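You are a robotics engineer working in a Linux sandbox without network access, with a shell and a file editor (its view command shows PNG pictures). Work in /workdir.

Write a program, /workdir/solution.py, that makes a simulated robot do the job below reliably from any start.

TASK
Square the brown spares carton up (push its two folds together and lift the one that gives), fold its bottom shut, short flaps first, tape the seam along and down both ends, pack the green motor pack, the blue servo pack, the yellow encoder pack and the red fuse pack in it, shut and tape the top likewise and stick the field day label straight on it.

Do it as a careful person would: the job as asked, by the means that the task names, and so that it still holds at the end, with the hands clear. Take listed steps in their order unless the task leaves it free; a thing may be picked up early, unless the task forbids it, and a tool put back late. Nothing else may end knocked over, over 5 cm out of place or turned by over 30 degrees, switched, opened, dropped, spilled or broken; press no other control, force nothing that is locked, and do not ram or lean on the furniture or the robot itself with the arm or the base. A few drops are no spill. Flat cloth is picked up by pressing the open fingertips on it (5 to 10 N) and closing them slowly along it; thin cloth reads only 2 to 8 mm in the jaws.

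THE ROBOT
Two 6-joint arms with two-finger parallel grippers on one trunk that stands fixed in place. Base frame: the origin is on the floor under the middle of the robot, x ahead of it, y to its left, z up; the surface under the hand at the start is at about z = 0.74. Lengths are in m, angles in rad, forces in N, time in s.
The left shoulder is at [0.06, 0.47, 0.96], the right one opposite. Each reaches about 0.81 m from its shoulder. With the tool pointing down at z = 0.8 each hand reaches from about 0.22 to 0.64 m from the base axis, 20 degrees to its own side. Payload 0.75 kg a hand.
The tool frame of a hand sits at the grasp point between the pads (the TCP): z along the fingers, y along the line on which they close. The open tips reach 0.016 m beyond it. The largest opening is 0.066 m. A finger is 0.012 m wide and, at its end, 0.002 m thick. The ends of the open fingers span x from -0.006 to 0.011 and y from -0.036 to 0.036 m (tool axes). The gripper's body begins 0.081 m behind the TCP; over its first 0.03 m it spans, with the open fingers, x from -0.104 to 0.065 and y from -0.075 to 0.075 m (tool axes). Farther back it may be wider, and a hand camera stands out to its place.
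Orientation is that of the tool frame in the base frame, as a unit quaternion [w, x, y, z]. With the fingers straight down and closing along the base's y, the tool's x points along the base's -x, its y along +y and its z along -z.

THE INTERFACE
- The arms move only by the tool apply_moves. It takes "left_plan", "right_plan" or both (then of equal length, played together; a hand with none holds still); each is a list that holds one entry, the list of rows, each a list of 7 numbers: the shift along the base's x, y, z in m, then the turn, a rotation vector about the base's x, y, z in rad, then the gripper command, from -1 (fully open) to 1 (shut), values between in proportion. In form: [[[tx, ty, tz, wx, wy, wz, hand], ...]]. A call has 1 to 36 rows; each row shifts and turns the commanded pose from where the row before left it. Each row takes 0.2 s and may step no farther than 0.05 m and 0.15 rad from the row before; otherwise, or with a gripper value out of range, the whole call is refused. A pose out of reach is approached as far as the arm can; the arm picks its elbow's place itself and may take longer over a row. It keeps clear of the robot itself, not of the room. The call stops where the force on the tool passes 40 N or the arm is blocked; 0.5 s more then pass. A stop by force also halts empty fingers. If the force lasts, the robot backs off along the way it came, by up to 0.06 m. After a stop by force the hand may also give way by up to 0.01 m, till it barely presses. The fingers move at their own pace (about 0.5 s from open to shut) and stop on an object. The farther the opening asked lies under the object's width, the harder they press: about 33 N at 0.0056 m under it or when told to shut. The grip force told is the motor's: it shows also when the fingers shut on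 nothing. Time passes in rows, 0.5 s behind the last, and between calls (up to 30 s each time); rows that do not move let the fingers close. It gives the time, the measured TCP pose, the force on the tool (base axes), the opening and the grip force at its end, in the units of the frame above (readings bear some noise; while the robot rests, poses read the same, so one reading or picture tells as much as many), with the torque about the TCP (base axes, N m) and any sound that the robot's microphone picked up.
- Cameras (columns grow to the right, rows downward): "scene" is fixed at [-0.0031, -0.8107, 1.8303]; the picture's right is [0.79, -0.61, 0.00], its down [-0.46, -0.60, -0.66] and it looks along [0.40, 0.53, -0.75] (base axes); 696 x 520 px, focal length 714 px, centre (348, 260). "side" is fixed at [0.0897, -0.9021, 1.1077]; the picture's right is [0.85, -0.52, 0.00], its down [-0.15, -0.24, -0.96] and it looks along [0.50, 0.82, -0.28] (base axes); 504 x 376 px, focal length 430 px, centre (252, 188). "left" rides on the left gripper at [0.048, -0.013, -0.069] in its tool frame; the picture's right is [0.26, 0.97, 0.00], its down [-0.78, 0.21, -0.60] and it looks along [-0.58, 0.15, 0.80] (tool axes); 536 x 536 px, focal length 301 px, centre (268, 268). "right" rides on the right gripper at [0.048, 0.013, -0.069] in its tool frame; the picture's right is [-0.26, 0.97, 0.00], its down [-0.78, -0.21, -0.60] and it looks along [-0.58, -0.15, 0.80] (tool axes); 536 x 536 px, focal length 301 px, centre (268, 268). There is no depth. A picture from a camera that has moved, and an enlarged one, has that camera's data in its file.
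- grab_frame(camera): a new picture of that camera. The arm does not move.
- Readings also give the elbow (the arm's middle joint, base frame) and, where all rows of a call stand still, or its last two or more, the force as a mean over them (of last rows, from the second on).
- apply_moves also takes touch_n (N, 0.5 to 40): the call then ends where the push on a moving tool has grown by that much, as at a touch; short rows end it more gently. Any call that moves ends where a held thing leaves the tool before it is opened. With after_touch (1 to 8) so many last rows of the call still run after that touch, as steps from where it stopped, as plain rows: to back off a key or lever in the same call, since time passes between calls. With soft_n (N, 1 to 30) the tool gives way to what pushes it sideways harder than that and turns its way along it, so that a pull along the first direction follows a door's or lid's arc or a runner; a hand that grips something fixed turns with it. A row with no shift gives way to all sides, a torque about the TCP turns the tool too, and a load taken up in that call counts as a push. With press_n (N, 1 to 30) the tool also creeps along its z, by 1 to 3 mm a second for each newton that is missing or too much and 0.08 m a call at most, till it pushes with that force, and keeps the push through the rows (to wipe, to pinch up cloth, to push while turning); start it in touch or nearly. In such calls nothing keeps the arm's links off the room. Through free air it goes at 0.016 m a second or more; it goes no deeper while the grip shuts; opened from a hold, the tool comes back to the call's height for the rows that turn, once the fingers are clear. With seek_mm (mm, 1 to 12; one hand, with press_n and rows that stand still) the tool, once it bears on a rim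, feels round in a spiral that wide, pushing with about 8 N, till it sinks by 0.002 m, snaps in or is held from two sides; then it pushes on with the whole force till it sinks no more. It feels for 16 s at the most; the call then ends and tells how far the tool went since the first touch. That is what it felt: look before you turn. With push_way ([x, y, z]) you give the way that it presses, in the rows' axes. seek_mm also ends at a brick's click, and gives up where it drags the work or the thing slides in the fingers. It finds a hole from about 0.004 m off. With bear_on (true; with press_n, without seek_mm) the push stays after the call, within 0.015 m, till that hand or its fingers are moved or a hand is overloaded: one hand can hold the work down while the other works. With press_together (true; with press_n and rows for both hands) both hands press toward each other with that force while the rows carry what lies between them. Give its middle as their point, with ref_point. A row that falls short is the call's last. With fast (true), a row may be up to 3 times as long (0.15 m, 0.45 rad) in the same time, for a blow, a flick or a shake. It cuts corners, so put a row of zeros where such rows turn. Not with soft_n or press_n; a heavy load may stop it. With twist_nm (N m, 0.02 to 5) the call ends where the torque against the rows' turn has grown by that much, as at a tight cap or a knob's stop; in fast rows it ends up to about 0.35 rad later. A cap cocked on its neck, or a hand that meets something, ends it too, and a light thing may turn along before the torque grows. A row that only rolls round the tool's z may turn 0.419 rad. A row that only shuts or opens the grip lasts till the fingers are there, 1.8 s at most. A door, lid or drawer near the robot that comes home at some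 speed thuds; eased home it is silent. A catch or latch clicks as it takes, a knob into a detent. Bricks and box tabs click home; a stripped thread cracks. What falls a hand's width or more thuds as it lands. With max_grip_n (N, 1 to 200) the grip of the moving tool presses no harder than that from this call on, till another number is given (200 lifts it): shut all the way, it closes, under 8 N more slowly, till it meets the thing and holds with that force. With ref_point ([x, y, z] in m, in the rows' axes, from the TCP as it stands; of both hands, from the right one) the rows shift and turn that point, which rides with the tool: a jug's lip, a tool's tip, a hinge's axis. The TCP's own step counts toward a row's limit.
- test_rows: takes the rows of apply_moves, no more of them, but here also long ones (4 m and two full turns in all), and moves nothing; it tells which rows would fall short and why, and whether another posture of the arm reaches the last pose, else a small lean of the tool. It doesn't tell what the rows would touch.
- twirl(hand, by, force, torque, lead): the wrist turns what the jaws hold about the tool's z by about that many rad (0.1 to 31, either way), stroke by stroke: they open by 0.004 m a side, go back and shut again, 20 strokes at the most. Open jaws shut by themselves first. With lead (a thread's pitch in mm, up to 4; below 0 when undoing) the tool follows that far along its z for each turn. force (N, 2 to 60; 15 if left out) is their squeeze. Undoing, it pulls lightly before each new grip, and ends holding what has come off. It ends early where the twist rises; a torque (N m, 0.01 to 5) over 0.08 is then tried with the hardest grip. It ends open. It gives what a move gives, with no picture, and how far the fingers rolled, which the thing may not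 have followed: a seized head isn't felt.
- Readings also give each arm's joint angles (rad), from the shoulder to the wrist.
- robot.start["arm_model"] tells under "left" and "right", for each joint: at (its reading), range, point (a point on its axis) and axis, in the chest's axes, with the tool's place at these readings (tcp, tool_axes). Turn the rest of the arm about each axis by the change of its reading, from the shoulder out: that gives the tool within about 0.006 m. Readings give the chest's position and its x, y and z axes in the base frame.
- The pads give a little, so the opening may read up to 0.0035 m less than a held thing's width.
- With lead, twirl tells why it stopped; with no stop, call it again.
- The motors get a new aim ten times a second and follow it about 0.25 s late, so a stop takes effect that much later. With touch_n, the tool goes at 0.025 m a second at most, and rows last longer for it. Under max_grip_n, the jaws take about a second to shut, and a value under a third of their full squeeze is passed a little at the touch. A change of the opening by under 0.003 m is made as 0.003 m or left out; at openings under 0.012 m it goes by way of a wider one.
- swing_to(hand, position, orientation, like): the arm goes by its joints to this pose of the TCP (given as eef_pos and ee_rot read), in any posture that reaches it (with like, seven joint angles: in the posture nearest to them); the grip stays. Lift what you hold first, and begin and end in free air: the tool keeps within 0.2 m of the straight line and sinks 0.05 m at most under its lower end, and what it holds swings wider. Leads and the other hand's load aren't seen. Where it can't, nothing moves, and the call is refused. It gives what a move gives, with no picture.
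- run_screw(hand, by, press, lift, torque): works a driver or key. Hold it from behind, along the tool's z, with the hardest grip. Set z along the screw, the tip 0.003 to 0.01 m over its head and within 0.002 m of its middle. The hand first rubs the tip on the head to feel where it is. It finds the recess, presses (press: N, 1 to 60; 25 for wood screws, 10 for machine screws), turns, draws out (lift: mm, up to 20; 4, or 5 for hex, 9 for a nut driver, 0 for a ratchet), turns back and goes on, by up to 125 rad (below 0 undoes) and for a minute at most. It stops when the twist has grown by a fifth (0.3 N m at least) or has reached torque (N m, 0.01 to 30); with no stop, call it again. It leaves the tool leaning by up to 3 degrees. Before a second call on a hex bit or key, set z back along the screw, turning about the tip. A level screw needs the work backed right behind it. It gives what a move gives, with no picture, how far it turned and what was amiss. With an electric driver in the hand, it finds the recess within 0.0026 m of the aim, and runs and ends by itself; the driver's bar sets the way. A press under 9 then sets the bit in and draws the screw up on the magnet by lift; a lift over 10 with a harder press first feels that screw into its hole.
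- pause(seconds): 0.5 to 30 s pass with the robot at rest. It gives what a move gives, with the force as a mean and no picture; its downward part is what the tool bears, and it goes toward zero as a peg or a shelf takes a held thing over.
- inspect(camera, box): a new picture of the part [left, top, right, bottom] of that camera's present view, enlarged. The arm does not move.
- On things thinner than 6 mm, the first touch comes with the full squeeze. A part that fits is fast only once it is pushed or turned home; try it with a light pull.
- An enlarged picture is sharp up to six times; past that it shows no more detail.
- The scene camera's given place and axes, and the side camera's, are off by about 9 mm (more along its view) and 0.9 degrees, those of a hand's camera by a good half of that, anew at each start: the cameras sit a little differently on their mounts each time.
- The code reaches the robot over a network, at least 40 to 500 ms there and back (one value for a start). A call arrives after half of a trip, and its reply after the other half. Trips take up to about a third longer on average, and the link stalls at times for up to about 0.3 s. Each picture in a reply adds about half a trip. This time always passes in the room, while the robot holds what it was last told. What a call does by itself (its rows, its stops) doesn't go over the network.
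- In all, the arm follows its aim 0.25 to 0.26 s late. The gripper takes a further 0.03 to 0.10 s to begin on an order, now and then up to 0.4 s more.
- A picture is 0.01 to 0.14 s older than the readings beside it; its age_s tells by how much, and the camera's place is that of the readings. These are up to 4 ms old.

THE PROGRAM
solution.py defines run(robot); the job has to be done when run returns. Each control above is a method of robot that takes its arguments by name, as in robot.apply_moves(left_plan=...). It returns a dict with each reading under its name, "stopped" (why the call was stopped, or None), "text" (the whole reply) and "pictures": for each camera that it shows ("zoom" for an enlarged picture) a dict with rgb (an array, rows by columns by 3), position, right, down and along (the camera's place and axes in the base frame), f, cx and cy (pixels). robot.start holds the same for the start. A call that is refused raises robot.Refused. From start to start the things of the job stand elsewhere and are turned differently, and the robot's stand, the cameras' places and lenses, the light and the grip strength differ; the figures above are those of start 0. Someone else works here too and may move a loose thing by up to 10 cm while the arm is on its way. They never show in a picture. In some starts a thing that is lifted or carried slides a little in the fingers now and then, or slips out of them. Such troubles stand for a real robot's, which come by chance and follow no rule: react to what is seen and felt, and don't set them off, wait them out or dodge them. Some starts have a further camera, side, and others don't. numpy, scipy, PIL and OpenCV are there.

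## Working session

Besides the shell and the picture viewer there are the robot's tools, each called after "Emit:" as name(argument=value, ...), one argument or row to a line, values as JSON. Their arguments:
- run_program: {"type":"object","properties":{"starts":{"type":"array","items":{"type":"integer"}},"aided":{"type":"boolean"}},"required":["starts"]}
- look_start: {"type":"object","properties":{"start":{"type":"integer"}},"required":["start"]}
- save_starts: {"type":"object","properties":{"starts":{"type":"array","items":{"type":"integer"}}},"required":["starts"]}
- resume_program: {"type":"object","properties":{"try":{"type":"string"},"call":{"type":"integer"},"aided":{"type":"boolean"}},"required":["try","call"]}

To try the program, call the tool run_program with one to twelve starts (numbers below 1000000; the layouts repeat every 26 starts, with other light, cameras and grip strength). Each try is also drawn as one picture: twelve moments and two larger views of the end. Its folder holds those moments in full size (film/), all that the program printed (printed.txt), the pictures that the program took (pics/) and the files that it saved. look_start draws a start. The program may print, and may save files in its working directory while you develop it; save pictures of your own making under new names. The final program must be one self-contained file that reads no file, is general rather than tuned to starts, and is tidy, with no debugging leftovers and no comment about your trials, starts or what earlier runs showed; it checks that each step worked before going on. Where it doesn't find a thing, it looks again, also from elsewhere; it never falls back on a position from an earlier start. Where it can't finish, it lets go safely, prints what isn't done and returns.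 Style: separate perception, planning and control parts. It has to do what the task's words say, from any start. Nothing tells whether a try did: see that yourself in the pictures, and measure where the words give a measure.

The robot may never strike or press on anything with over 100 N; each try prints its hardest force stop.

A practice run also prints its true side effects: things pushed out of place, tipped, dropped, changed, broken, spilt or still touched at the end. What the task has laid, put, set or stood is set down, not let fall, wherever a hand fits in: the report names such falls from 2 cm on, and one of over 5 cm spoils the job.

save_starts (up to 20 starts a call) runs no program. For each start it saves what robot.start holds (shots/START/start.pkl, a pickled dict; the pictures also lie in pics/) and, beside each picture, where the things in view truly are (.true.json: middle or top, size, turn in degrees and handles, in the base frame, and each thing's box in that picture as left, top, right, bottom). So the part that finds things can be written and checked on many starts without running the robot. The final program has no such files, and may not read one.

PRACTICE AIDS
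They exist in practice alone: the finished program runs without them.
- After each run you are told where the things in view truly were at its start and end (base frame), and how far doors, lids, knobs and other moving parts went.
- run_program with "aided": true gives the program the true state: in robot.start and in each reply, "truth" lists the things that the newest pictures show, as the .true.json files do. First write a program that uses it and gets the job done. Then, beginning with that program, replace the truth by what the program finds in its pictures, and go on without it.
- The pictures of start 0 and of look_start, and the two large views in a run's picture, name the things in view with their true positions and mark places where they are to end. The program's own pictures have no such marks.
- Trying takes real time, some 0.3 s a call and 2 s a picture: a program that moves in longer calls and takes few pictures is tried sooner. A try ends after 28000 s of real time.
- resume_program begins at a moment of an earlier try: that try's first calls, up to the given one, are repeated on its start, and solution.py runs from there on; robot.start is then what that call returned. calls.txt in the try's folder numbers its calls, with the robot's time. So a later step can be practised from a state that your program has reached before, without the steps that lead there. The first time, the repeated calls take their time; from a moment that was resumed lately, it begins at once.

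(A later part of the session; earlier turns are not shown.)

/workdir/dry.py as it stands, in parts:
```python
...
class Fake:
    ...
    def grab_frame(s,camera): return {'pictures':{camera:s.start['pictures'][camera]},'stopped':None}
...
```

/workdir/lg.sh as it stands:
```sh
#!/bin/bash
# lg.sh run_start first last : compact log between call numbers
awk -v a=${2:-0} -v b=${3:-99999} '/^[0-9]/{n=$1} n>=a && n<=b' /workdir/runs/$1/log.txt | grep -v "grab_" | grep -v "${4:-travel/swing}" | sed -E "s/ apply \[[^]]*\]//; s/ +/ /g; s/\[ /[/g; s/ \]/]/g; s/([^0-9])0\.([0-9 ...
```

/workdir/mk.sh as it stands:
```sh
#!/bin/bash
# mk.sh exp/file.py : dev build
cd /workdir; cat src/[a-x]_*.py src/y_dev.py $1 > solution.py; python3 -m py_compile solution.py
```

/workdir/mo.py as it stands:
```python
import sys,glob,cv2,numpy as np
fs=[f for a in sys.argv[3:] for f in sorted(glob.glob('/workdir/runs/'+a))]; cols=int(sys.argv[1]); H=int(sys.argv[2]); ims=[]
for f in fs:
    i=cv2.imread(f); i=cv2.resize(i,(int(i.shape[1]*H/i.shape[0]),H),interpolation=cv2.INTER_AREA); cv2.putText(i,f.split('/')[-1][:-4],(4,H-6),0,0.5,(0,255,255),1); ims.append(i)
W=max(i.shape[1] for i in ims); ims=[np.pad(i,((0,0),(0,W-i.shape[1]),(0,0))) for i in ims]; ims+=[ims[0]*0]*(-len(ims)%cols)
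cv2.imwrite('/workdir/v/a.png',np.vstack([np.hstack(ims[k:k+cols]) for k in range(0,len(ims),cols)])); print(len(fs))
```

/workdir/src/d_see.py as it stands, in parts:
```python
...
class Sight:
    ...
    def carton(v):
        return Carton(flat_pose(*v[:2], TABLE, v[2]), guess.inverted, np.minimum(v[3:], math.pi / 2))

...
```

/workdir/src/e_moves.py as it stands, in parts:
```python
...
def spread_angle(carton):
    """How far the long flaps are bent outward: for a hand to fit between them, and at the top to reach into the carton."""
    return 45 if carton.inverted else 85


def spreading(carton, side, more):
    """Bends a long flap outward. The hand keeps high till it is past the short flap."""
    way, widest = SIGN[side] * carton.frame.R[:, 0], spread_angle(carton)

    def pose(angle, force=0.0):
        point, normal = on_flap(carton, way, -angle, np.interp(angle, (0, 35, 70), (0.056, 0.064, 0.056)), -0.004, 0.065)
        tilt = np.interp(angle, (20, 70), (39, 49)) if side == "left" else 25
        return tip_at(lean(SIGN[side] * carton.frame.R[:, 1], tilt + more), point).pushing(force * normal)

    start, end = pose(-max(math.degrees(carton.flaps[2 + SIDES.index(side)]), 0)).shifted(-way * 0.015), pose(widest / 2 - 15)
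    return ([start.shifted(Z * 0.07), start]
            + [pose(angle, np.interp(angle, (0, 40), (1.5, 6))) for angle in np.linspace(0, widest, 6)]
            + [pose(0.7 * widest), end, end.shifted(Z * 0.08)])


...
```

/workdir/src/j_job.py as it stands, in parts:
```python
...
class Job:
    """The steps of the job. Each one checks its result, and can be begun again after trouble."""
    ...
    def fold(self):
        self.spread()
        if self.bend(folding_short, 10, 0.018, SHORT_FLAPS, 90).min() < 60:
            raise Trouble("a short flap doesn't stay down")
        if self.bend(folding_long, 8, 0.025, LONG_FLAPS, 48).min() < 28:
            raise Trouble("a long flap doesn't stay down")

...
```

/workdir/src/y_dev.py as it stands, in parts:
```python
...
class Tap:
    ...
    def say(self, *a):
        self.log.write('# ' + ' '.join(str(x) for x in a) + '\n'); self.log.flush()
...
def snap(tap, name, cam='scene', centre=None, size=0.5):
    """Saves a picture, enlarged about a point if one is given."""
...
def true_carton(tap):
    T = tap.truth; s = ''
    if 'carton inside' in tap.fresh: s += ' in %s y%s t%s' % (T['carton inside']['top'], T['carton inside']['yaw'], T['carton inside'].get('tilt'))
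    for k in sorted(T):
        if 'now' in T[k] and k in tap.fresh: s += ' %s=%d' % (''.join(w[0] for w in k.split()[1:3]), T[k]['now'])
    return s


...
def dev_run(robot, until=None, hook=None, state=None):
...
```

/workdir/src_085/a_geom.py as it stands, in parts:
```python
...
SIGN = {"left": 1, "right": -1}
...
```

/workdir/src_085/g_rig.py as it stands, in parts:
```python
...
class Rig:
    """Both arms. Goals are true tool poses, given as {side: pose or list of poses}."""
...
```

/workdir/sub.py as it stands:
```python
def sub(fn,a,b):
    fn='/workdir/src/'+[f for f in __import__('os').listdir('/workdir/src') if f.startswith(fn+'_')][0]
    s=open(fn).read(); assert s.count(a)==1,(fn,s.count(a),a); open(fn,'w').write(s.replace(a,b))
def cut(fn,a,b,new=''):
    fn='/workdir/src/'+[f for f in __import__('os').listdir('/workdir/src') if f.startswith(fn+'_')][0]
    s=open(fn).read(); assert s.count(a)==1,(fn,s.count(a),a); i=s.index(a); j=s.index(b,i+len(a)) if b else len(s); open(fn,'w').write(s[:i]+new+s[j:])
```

```bash
cd /workdir; W=200 ./lg.sh 087_start0 180 300 "travel/s"; python3 mo.py 2 500 "087_start0/s_*"
```

```text
# find_carton carton(.398 -.179 31.4) inv [24. 4. 1. 1.] .2s TRUE in [.392, -.173, .911] y-60.0 tNone bb=0 bw=92 fb=0 ft=0 lb=0 lt=0 lw=87 rb=0 rw=87
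200 306s spread/bend/reach |l p[.409 -.086 .985] e[1 1 -2] f[1 -2 2] g0 |r p[.318 -.159 .99] e[0 -2 1] f[0 0 1] g0
201 307s bend/reach/settle |l p[.407 -.086 .985] e[-1 0 -1] f[-2 4 -2] g0 |r p[.319 -.156 .988] e[0 1 -1] f[-3 -3 -1] g0
202 307s bend/reach/settle |l p[.407 -.087 .989] e[-1 -1 2] f[-3 4 -1] g0
203 309s fold/spread/bend |l p[.424 -.077 .991] e[-6 -3 2] f[-7 4 -2] g0 |r p[.294 -.171 .988] e[-2 -1 -3] f[6 5 -1] g0
204 310s fold/spread/bend |l p[.431 -.074 .989] e[-15 -11 2] f[0 -10 4] g0 |r p[.279 -.183 .985] e[-1 -3 -5] f[7 5 0] g0
205 312s fold/spread/bend |l p[.453 -.057 .973] e[-7 -4 -4] f[1 -9 4] g0 |r p[.263 -.191 .978] e[-3 -2 -1] f[7 4 7] g0
206 pause {'seconds': 3} 315s bend/pause/pause |l p[.462 -.05 .972] e[2 3 -5] f[0 -6 4] g0 |r p[.263 -.191 .978] e[-3 -2 -1] f[6 4 5] g0
207 inspe {'camera': 'scene', 'box': [159, 186, 457, 409]} 315s bend/pause/snap
# held in [.378, -.206, .911] y-72.0 tNone bb=-57 bt=0 bw=75 fb=-37 ft=1 lb=0 lw=104 rb=0 rw=104
208 318s fold/spread/bend |l p[.425 -.075 1.072] e[-4 -1 3] f[-2 3 0] g0 |r p[.299 -.171 1.07] e[1 -1 0] f[1 0 -3] g0
# find_carton carton(.370 -.186 18.8) inv [41. 0. -30. -13.] .2s TRUE in [.368, -.191, .911] y-73.0 tNone bb=-30 bw=84 fb=-18 ft=1 lb=0 lt=0 lw=95 rb=0 rw=95
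# TROUBLE a long flap doesn't stay out
215 inspe {'camera': 'scene', 'box': [146, 195, 448, 421]} 325s dev_run/hook/snap
2
```

View /workdir/v/a.png

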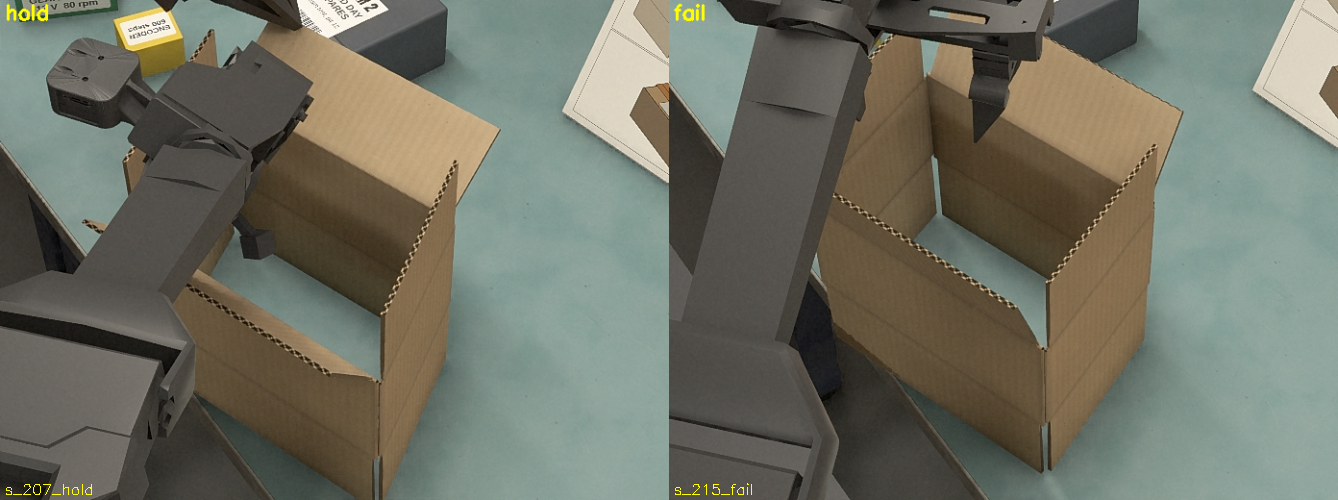

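```bash
cd /workdir; cat > /tmp/ed.py <<'E'
from sub import *
sub('e','''-0.004, 0.065)
''','''-0.004,
                                0.065 - SIGN[side] * 0.011)
''')
sub('e','np.interp(angle, (0, 40), (1.5, 6))','np.interp(angle, (0, 25), (1.5, 6))')
sub('e','return 45 if carton.inverted else 85','return 36 if carton.inverted else 85')
E
PYTHONPATH=. python3 /tmp/ed.py; cat > exp/q4.py <<'E'
def hook(job,tap):
    p=Rig.pause
    def pause(self,s):
        p(self,s); snap(tap,'hold','scene',job.carton.frame((0,0,0.15)),0.5); tap.say('held',true_carton(tap))
    Rig.pause=pause
    e=Job.expect
    def expect(self,sides,tol,c):
        if 'jam' in c: tap.grab_frame(camera='scene'); tap.say(true_carton(tap))
        e(self,sides,tol,c)
    Job.expect=expect
    try: job.fold()
    except Trouble as e: print(e); snap(tap,'fail','scene',job.carton.frame((0,0,0.15)),0.5)
    return True
def run(robot):
    dev_run(robot, hook=hook, state='085_start0:188')
E
./mk.sh exp/q4.py
```

```text
(no output)
```

Emit:
resume_program(
  try="085_start0",
  call=188,
  aided=true,
)

```text
start 0: the program ran to its end; ended at 326 s after 30 calls; force stops 0; side effects: none; picture: runs/088_start0/film.png
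truly, at the start (base frame, m): green motor pack middle [0.368, -0.038, 0.76], turned -35.0 degrees; brown spares carton inside top [0.482, -0.208, 0.818], turned -84.0 degrees; blue servo pack middle [0.516, -0.033, 0.757], turned 90.0 degrees; yellow encoder pack middle [0.45, 0.188, 0.759], turned 167.0 degrees; red fuse pack middle [0.363, 0.071, 0.752], turned -14.0 degrees; field day label middle [0.581, 0.077, 0.815], turned -91.0 degrees; brown spares carton back bottom flap middle [0.455, -0.362, 0.751], turned to 0.0 degrees (shut 90.0, open 0.0); brown spares carton right bottom flap middle [0.463, -0.397, 0.744], turned to -0.0 degrees (shut 90.0, open 0.0); brown spares carton back wall middle [0.543, -0.352, 0.751], turned to 178.0 degrees (shut 90.0, open 0.0); brown spares carton right wall middle [0.547, -0.387, 0.744], turned to 2.0 degrees (shut 90.0, open 0.0); brown spares carton front bottom flap middle [0.438, -0.213, 0.742], turned to 0.0 degrees (shut 90.0, open 0.0); brown spares carton left bottom flap middle [0.438, -0.178, 0.748], turned to 0.0 degrees (shut 90.0, open 0.0); label feeder middle [0.617, 0.076, 0.777], turned -91.0 degrees; brown spares carton back top flap middle [0.631, -0.342, 0.751], turned to 0.0 degrees (shut 90.0, open 0.0); brown spares carton right top flap middle [0.631, -0.378, 0.744], turned to -0.0 degrees (shut 90.0, open 0.0); brown spares carton left wall middle [0.522, -0.168, 0.748], turned to 2.0 degrees (shut 90.0, open 0.0)
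truly, at the end (base frame, m): brown spares carton middle [0.293, -0.235, 0.866], turned -60.0 degrees; green motor pack middle [0.421, 0.301, 0.76], turned -25.0 degrees; brown spares carton inside top [0.36, -0.197, 0.911], turned -60.0 degrees; blue servo pack middle [0.343, 0.42, 0.757], turned 170.0 degrees; red fuse pack middle [0.461, 0.404, 0.752], turned 170.0 degrees; field day label middle [0.581, 0.077, 0.815], turned -91.0 degrees; brown spares carton left bottom flap middle [0.302, -0.098, 0.951], turned to 0.0 degrees (shut 90.0, open 0.0); brown spares carton front bottom flap middle [0.287, -0.239, 0.955], turned to -11.4 degrees (shut 90.0, open 0.0); brown spares carton right bottom flap middle [0.415, -0.291, 0.951], turned to -0.0 degrees (shut 90.0, open 0.0); brown spares carton left wall middle [0.302, -0.098, 0.866], turned to 91.6 degrees (shut 90.0, open 0.0); brown spares carton back bottom flap middle [0.437, -0.146, 0.952], turned to -23.7 degrees (shut 90.0, open 0.0); brown spares carton back wall middle [0.424, -0.154, 0.866], turned to 88.4 degrees (shut 90.0, open 0.0); brown spares carton right wall middle [0.415, -0.291, 0.866], turned to 91.6 degrees (shut 90.0, open 0.0); brown spares carton left top flap middle [0.302, -0.098, 0.782], turned to 0.0 degrees (shut 90.0, open 0.0); brown spares carton front top flap middle [0.294, -0.235, 0.778], turned to 1.5 degrees (shut 90.0, open 0.0); brown spares carton back top flap middle [0.424, -0.154, 0.778], turned to -1.0 degrees (shut 90.0, open 0.0)
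truly, parts that move: brown spares carton back bottom flap turns from 90 (shut) to 0 (open) degrees: 0 at the start, -51.5 to 0 on the way, -23.7 at the end; brown spares carton right bottom flap turns from 90 (shut) to 0 (open) degrees: -0 at the start, -0 to -0 on the way, -0 at the end; brown spares carton back wall turns from 90 (shut) to 0 (open) degrees: 178 at the start, 79.5 to 178 on the way, 88.4 at the end; brown spares carton right wall turns from 90 (shut) to 0 (open) degrees: 2 at the start, 2 to 100.4 on the way, 91.6 at the end; brown spares carton front bottom flap turns from 90 (shut) to 0 (open) degrees: 0 at the start, -27.4 to 0.2 on the way, -11.4 at the end; brown spares carton left bottom flap turns from 90 (shut) to 0 (open) degrees: 0 at the start, 0 to 0 on the way, 0 at the end; brown spares carton back top flap turns from 90 (shut) to 0 (open) degrees: 0 at the start, -1.2 to 0.7 on the way, -1 at the end; brown spares carton right top flap turns from 90 (shut) to 0 (open) degrees: -0 at the start, -0 to -0 on the way, -0 at the end
a long flap doesn't stay out
```

```bash
cd /workdir; W=150 ./lg.sh 088_start0 180 300 "travel/s\|settle\|inspe" | sed -E 's/ p\[[^]]*\]//g; s/ tNone//; s/ [bflr]t=-?[0-9]+//g'
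```

```text
# find_carton carton(.397 -.179 30.9) inv [24. 4. 1. 2.] .2s TRUE in [.392, -.173, .911] y-60.0 bb=0 bw=92 fb=0 lb=0 lw=87 rb=0 rw=87
200 306s spread/bend/reach |l e[1 1 0] f[2 -4 3] g0 |r e[0 -1 1] f[0 1 1] g0
203 309s fold/spread/bend |l e[-6 -4 4] f[-7 4 -2] g0 |r e[-2 -1 -2] f[7 4 0] g0
# in [.385, -.191, .911] y-69.0 bb=-9 bw=82 fb=-9 lb=0 lw=97 rb=0 rw=97
205 310s fold/spread/bend |l e[-9 -4 -2] f[-4 -4 3] g0 |r e[-3 -4 -5] f[8 6 0] g0
# in [.381, -.198, .911] y-69.0 bb=-23 bw=79 fb=-18 lb=0 lw=100 rb=0 rw=100
207 311s fold/spread/bend |l e[-13 -7 -7] f[-1 -10 3] g0 |r e[-1 -3 -4] f[9 6 3] g0
# in [.378, -.198, .911] y-67.0 bb=-42 bw=81 fb=-26 lb=0 lw=98 rb=0 rw=98
209 pause {'seconds': 3} 315s bend/pause/pause |l e[-3 0 -8] f[0 -8 3] g0 |r e[-2 -3 -4] f[7 4 3] g0
# held in [.378, -.197, .911] y-67.0 bb=-51 bw=82 fb=-27 lb=0 lw=97 rb=0 rw=97
211 317s fold/spread/bend |l e[-3 -1 2] f[-5 7 -2] g0 |r e[2 -2 0] f[2 0 -2] g0
# find_carton carton(.362 -.195 31.6) inv [-13. 1. -22. 0.] .2s TRUE in [.36, -.197, .911] y-60.0 bb=-23 bw=88 fb=-11 lb=0 lw=91 rb=0 
# TROUBLE a long flap doesn't stay out
```

```bash
cd /workdir && wc -l src/*.py && cat src/j_job.py
```

```text
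   248 src/a_geom.py
   179 src/b_things.py
   161 src/c_view.py
   368 src/d_see.py
   307 src/e_moves.py
   484 src/f_plan.py
   198 src/g_rig.py
   172 src/h_hands.py
   442 src/j_job.py
   166 src/y_dev.py
  2725 total


# ======================================================================
# Control: the job
# ======================================================================


class Job:
    """The steps of the job. Each one checks its result, and can be begun again after trouble."""

    def __init__(self, robot):
        self.troubles = (Trouble, robot.Refused)
        self.rig = Rig(robot)
        self.planner = Planner({side: self.rig[side].model for side in SIDES}, None)
        self.hands = Hands(self.rig, self.planner)
        self.eyes = Eyes(robot, self.rig)
        self.scout = Scout(self.eyes, self.hands)
        self.work = None  # the frame in which the carton is best worked on
        self.in_hand = None  # the name of what a hand holds, with its grasp
        self.gun_place = None
        self.tries = 0  # how often the present step has been begun before

    @property
    def things(self):
        return self.planner.world.things

    @property
    def carton(self):
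        return self.things["carton"]

    def steps(self):
        return [("finding the things", self.scout.survey),
                ("making room", self.make_room),
                ("squaring the carton up", self.square),
                ("standing it bottom up", self.stand),
                ("folding its bottom shut", self.fold),
                ("taping its bottom", self.tape),
                ("turning it over", self.turn_over),
                ("opening its top wide", self.spread),
                *[("packing the " + TITLES[name], functools.partial(self.pack, name)) for name in PACKS],
                ("folding its top shut", self.fold),
                ("taping its top", self.tape),
                ("sticking the label on", self.label),
                ("clearing the hands", self.finish)]

    def attempt(self, words, step):
        for self.tries in range(5):
            try:
                step()
                return True
            except self.troubles as trouble:
                print("Trouble in %s: %s." % (words, trouble))
                self.recover()
        return False

    def recover(self):
        """Draw the hands clear, and set down what they hold."""
        def set_down():
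            name, grasp = self.in_hand
            if self.rig[grasp.side].gap < (0.01 if name == "gun" else grasp.block.size[1] - 0.0045):
                self.let_go(grasp.side)
            elif name == "gun":
                self.return_gun()
            else:
                self.put(name, grasp, grasp.block)

        actions = [functools.partial(self.hands.withdraw, side) for side in SIDES] + [set_down] * bool(self.in_hand)
        for action in actions:
            try:
                action()
            except self.troubles as trouble:
                print("Trouble in drawing clear: %s." % trouble)

    def let_go(self, side):
        self.hands.hold(side)
        self.in_hand = self.planner.world.lifted = None

    def approach(self, name, plan):
        """Bring the hands to the start of the move that plan() gives for a thing, seeing that it still lies there."""
        for _ in range(4):
            move, before = plan(), self.things[name]
            self.hands.begin(move)
            if self.scout.stays(name, list(move.paths)):
                if self.things[name] is not before:
                    move = plan()
                    self.hands.begin(move)
                return move
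        raise Trouble("the %s doesn't stay put" % TITLES[name])

    def reach(self, paths, speed=0.15):
        """Go along paths in free air, and make sure to be at their ends."""
        self.rig.go(paths, speed)
        self.rig.settle(list(paths))
        self.expect(paths, 0.008, "a hand is held up on its way")

    def expect(self, sides, tolerance, complaint):
        if any(self.rig[side].pose.gap(self.rig[side].aim)[0] > tolerance for side in sides):
            raise Trouble(complaint)

    def finish(self):
        for side in SIDES:
            self.hands.rest(side)

    # ---- the packs

    def take(self, name, side, stowing=False):
        grasp = self.approach(name, lambda: self.planner.grasp(name, side, self.things[name], stowing))
        self.reach(part(grasp, 1, 2))
        self.rig.go(part(grasp, 2), 0.06)
        self.expect([side], 0.008, "the hand doesn't get down to the " + TITLES[name])
        self.rig.set_jaws(side, min(grasp.block.size[:2]) - 0.008)
        misses = np.abs(self.rig[side].gap - 0.001 - grasp.block.size[:2])
        if misses.min() > 0.006:
            self.rig.set_jaws(side, grasp.gap)
            raise Trouble("the jaws missed the " + TITLES[name])
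        if misses[0] < misses[1] - 0.003:
            grasp = grasp._replace(block=Block(grasp.block.pose, grasp.block.size[[1, 0, 2]]))
        beyond = grasp.block.pose.inv()(self.rig[side].pose.p) - grasp.grip.p
        grasp = grasp._replace(grip=grasp.grip.shifted(X * beyond))
        self.hands.hold(side, Block(Pose(), grasp.block.size), grasp.grip)
        self.in_hand = name, grasp
        self.planner.world.lifted = name
        self.rig.go({side: grasp.paths[side][1::-1]}, 0.1)
        return grasp

    def lower(self, grasp, path):
        """Set a held pack down along a path, and leave it. It touches down early if it has slid in the jaws."""
        side = grasp.side
        self.hands.travel(side, path)
        self.reach({side: path[1]}, 0.1)
        self.rig.go({side: path[2].pushing(-Z)}, 0.04)
        self.expect([side], 0.024, "the pack doesn't get down to its place")
        self.rig.go({side: path[2].shifted(Z * max(self.rig[side].pose.p[2] - path[2].p[2] - 0.004, 0))})
        self.rig.set_jaws(side, grasp.block.size[1] + 0.009)
        self.let_go(side)
        self.rig.go({side: path[1::-1]}, 0.1)

    def put(self, name, grasp, block):
        self.lower(grasp, descent(block.pose * grasp.grip))
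        self.things[name] = block
        self.scout.locate(name, sights=self.scout.sights([grasp.side]))

    def hand_over(self, name, side):
        grasp = self.take(name, side)
        self.put(name, grasp, self.planner.handing_over(name, grasp))

    def park(self, traffic):
        """Move the packs that are in the way."""
        planner = self.planner
        for _ in range(12):
            names = [name for name in PACKS if planner.in_the_way(name, traffic, self.work)]
            if not names:
                return
            name, side = planner.first_to_move(names)
            if side == "right":
                self.hand_over(name, side)
            else:
                grasp = self.take(name, side)
                self.put(name, grasp, planner.parking(name, grasp, traffic))
        raise Trouble("the packs can't be got out of the way")

    def stow(self, name, shift):
        """Put a pack in its place in the carton, aiming so far off along the seam; returns the sizes of all in there."""
        def plan():
            release = stowed(self.carton, name, sizes)[0].shifted(shift * self.carton.frame.R[:, 1])
            return Move({"right": descent(release * grasp.grip, 0.16)}, 0)

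        planner = self.planner
        if not planner.can(planner.grasp, name, "right", self.things[name], True):
            self.hand_over(name, "left")
        grasp = self.take(name, "right", True)
        sizes = {other: block.size for other, block in {**planner.world.packed, name: grasp.block}.items()}
        self.lower(grasp, self.approach("carton", plan).paths["right"])
        self.things[name] = Block(stowed(self.carton, name, sizes)[1].pose, sizes[name])
        return sizes

    def pack(self, name):
        """Stow a pack, and do it again till it lies where the short flaps will pass it."""
        shift = 0.0
        for _ in range(3):
            sizes = self.stow(name, shift)
            block = self.things[name] = self.scout.look_inside(name) or self.scout.locate(name)
            lying = Block(self.carton.frame.inv() * block.pose, block.size)
            if stowed(self.carton, name, sizes)[1].distance(block.corners()).max() < 0:
                del self.things[name]
                self.planner.world.packed[name] = lying
                return
            shift -= 0.6 * float(np.clip(lying.pose.p[1], -0.01, 0.01))
        raise Trouble("the %s doesn't lie in its place" % TITLES[name])

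    # ---- the carton

    def make_room(self):
        """Clear the packs away, and drag the flat carton to where both hands can square it up."""
        planner = self.planner
        self.work = self.work or planner.work_place()
        for _ in range(8):
            way = planner.way(self.carton, planner.squaring_place(self.carton))
            self.park(planner.traffic(way, self.work))
            if len(way) == 1:
                return
            move = self.approach("carton", lambda: planner.drag(self.carton, way[1]))
            self.rig.go(part(move, 1, 2))
            self.rig.go(part(move, 2, -2), 0.05, 0.25)
            self.rig.go(part(move, -2))
            self.things["carton"] = way[1]
            self.scout.locate("carton")
        raise Trouble("the flat carton doesn't get to its place")

    def square(self):
        if self.scout.locate("carton").angle < rad(86):
            self.raise_walls((0.001, 0.004, -0.002)[self.tries % 3])
            if self.scout.locate("carton").angle < rad(86):
                raise Trouble("the carton doesn't stay square")

    def raise_walls(self, above):
        """Push the two folds together so that the right one rises, and bend the walls on past square till they stay."""
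        def push(forces, speed):
            """Push with these forces at these angles; returns how far apart the fingertips then are."""
            rig.go({"left": [at_fold(left, "left", STOP_AT_FOLD, 0, inward=force / 3, down=3) for force in forces.values()],
                    "right": [at_rising_fold(right, rise, force, above=above) for rise, force in forces.items()]}, speed)
            return norm(rig["left"].pose(TIP) - rig["right"].pose(TIP))

        def rising(low, high):
            return {rise: force for rise, force in FOLD_PUSH.items() if low < rise <= high}

        rig = self.rig
        self.approach("carton", lambda: Move(squaring(self.carton.frame), 0))
        frame, angle = self.carton.frame, math.degrees(self.carton.angle if self.carton.angle > rad(20) else FLAT)
        rig.go({side: at_fold(frame, side, x, 0.015) for side, x in BESIDE_FOLDS.items()})
        rig.go({side: at_fold(frame, side, x, 0, down=2) for side, x in BESIDE_FOLDS.items()}, 0.03)
        left, right = (frame.shifted(Z * (rig[side].pose(TIP)[2] - TABLE)) for side in SIDES)
        rig.go({"left": at_fold(left, "left", BESIDE_FOLDS["left"], 0.004)})
        self.reach({"left": at_fold(left, "left", STOP_AT_FOLD, 0.004),
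                    "right": at_rising_fold(right, angle, outside=0.015, above=above)}, 0.05)
        rig.go({"left": at_fold(left, "left", STOP_AT_FOLD, 0, down=3)}, 0.03)
        span = push({angle: 3, **rising(angle, 2)}, 0.04)
        if angle < 20 and span - push(rising(2, 30), 0.02) < 0.005:
            push({2: 6, angle: 0}, 0.04)
            raise Trouble("the fold doesn't give")
        push(rising(max(angle, 30), 90) or {90: 3}, 0.045)
        rig.go({"right": at_rising_fold(right, 90, 2, 8)})
        rig.go({"left": leaving_fold(left)})
        rig.go({"right": [at_rising_fold(right, rise, 2, 8) for rise in OVERBEND]}, 0.06)
        rig.pause(8)
        rig.go({"right": [at_rising_fold(right, rise, above=0.004) for rise in OVERBEND[::-1]]
                + [at_rising_fold(right, 88, above=0.03), at_rising_fold(right, 88, above=0.08)]}, 0.06)
        self.things["carton"] = Sleeve(frame, rad(88))

    def carry(self, goal, axis, rolls):
        """Take the carton between both hands, and set it down as the goal with their line on this axis."""
        rig = self.rig
        move = self.approach("carton", lambda: self.planner.carry(clamp_axis(self.carton), axis, rolls)[0])
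        self.reach(part(move, 1, 2))
        rig.go(part(move, 2, 4), 0.05)
        if abs(norm(rig["left"].pose(TIP) - rig["right"].pose(TIP)) - 2 * END) > 0.015:
            raise Trouble("the hands haven't got the carton between them")
        rig.go(part(move, 4, -3), 0.06, 0.4)
        rig.go(part(move, -3, -2), 0.04)
        rig.go(part(move, -2), 0.1)
        self.things["carton"] = goal
        self.scout.locate("carton")

    def slide(self, frame):
        goal = self.carton.moved(frame)
        self.carry(goal, clamp_axis(goal), (0,))

    def arrange(self):
        """Slide the carton back to its work place if it has strayed."""
        for slack in (1, 1.5, 2):
            distance, angle = self.carton.frame.gap(self.work)
            if distance > 0.015 * slack or angle > rad(5 * slack):
                self.slide(self.work)

    def stand(self):
        if isinstance(self.carton, Sleeve):
            self.carry(Carton(self.work, True, (0, 0, 0, 0)), self.work.shifted(Z * (FLAP + TALL / 2)), (90,))

    def turn_over(self):
        if self.carton.inverted:
            self.arrange()
            goal = Carton(self.work, False, (0, 0, 0, 0))
            self.carry(goal, clamp_axis(goal), (180, -180))

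    def bend(self, bending, seconds, tolerance, flaps, rest):
        """Bend two flaps, giving up where they jam, and hold them for a while; returns their angles as they then rest."""
        self.arrange()
        move = self.approach("carton", lambda: self.planner.on_flaps(bending, self.carton))
        self.reach(part(move, 1, 2))
        last = len(move.paths["left"]) - 3
        for k in range(2, last, 2):
            self.rig.go(part(move, k, min(k + 2, last)), 0.045)
            self.expect(SIDES, tolerance, "a flap jams")
        self.rig.pause(seconds)
        self.rig.go(part(move, last), 0.08)
        angles = np.degrees(self.carton.flaps)
        angles[flaps] = rest
        self.things["carton"] = self.carton.folded(*angles)
        return np.degrees(self.scout.locate("carton").flaps[flaps])

    def spread(self):
        rest = -STAY * spread_angle(self.carton)
        if np.degrees(self.scout.locate("carton").flaps[LONG_FLAPS]).max() > 0.6 * rest:
            if self.bend(spreading, 3, 0.03, LONG_FLAPS, rest).max() > 0.5 * rest:
                raise Trouble("a long flap doesn't stay out")

    def fold(self):
        self.spread()
        if self.bend(folding_short, 10, 0.018, SHORT_FLAPS, 90).min() < 60:
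            raise Trouble("a short flap doesn't stay down")
        if self.bend(folding_long, 8, 0.025, LONG_FLAPS, 48).min() < 28:
            raise Trouble("a long flap doesn't stay down")

    # ---- the tape

    def take_gun(self):
        gun = self.scout.locate("gun")
        self.gun_place = self.gun_place or gun.frame
        grasp = self.approach("gun", self.planner.gun_grasp)
        self.reach(part(grasp, 1, 2))
        self.rig.go(part(grasp, 2), 0.05)
        self.rig.set_jaws("right", 0)
        if abs(self.rig["right"].gap - gun.handle.size[1]) > 0.0045:
            self.rig.set_jaws("right", grasp.gap)
            raise Trouble("the jaws missed the tape gun")
        self.hold_gun(grasp)
        self.rig.go({"right": grasp.paths["right"][1::-1]}, 0.08)
        self.hold_gun(grasp._replace(grip=sagged(grasp.grip, 0.5)))

    def hold_gun(self, grasp):
        self.hands.hold("right", Gun(Pose()), grasp.grip, GUN_WEIGHT, GUN_BALANCE)
        self.in_hand = "gun", grasp
        self.planner.world.lifted = "gun"

    def sight_gun(self):
        """See how the gun lies in the hand, which the left hand faces."""
        hand, grasp = self.rig["right"].pose, self.in_hand[1]
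        gun = find_held_gun([self.eyes.read(self.eyes.view(camera)) for camera in ("left", "scene")],
                            Gun(hand * grasp.grip.inv()))
        if gun is None:
            raise Trouble("the tape gun is not to be seen in the hand")
        self.hold_gun(grasp._replace(grip=gun.frame.inv() * hand))

    def return_gun(self):
        move = self.planner.gun_return(self.gun_place, self.in_hand[1].grip)
        path = move.paths["right"]
        self.hands.begin(move)
        self.reach({"right": path[1]})
        self.rig.go({"right": path[2]}, 0.03)
        self.things["gun"] = Gun(move.frame)
        self.let_go("right")
        self.rig.go({"right": path[2].shifted(-Z * 0.002)})
        self.rig.set_jaws("right", move.gap)
        self.rig.go({"right": path[1::-1]}, 0.1)

    def roll(self, run, speed, spin=0.6):
        self.rig.go({"right": taping(self.carton, self.in_hand[1].grip, [run])}, speed, spin)

    def meet(self, run):
        """Press the roller on an end of the carton, and take the carton to be where the roller comes to rest."""
        arm, roller = self.rig["right"], self.in_hand[1].grip.inv()(GUN_ROLLER)
        seam = self.carton.frame.R[:, 1]
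        for _ in range(3):
            self.roll(run, 0.03)
            beyond = (arm.pose(roller) - arm.aim(roller)) @ seam
            self.things["carton"] = self.carton.moved(self.carton.frame.shifted(beyond * seam))
            if abs(beyond) < 0.003:
                break

    def run_tape(self):
        """Hold the flaps shut with the left hand, and run the gun up one end, along the seam and down the other end."""
        def plan():
            return Move({"right": taping(self.carton, self.in_hand[1].grip), "left": holding_flaps(self.carton)}, MAX_GAP)

        rig = self.rig
        self.approach("carton", plan)
        self.sight_gun()
        self.hands.begin(plan())
        holding = holding_flaps(self.carton)
        rig.go({"left": holding[1]})
        rig.go({"left": holding[2]}, 0.05)
        self.things["carton"] = self.carton.folded(90, 90, 90, 90)
        self.reach({"right": taping(self.carton, self.in_hand[1].grip, ["come"])}, 0.06)
        self.meet("meet near end")
        self.roll("climb", 0.03)
        aside = holding_aside(self.carton)
        rig.go({"left": rig["left"].aim.slack().shifted(Z * 0.03 + self.carton.frame.R[:, 1] * 0.01)}, 0.06)
        rig.set_jaws("left", 0)
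        rig.go({"left": aside}, 0.06)
        self.roll("run", 0.04)
        self.roll("round", 0.02)
        rig.settle(["right"], tries=1)
        self.meet("meet far end")
        self.roll("cut", 0.02, 0.2)
        rig.go({"left": aside[0].shifted(Z * 0.05)}, 0.06)
        self.roll("leave", 0.12)

    def tape(self):
        if not self.in_hand:
            self.arrange()
            self.take_gun()
        self.run_tape()
        self.return_gun()
        self.scout.locate("carton")
        if not all(tape_shown(self.scout.look_at_end(side), self.carton, side) for side in SIDES):
            raise Trouble("the tape doesn't run all along the seam and down both ends")

    # ---- the label

    def label(self):
        rig, planner = self.rig, self.planner
        self.scout.locate("feeder")
        goal = planner.labelling_place()
        if goal is not self.carton:
            self.slide(goal.frame)
        self.scout.locate("feeder", [planner.labelling()[0].side])
        way = self.approach("feeder", lambda: planner.labelling()[0])
        side, other = way.side, OTHER[way.side]
        self.reach(part(way, 1, 2))
        self.reach(part(way, 2, 3), 0.04)
        rig.set_jaws(side, 0)
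        rig.go(part(way, 3), 0.03)
        path = laying(way.place, way.flip, way.skew)
        self.hands.travel(side, path)
        self.reach({side: path[1]}, 0.05)
        rig.go({side: path[2:4]}, 0.03)
        dabs = [dabbing(way.place, x, way.tilt) for x in (0.031, 0.005, -0.033)]
        self.hands.travel(other, [dabs[0][0].shifted(Z * 0.05)] + sum(dabs, []), 0.03, other_stays=True)
        rig.go({other: dabs[0] + dabs[1][:2]}, 0.04)
        rig.set_jaws(side, 0.008)
        rig.go({side: path[4:]}, 0.03)
        rig.go({other: dabs[1][2:] + dabs[2] + [dabs[2][0].shifted(Z * 0.08)]}, 0.04)


def run(robot):
    job = Job(robot)
    steps = job.steps()
    for k, (words, step) in enumerate(steps):
        if not job.attempt(words, step):
            print("Not done: " + ", ".join(words for words, _ in steps[k:]) + ".")
            return
    print("The job is done.")
```

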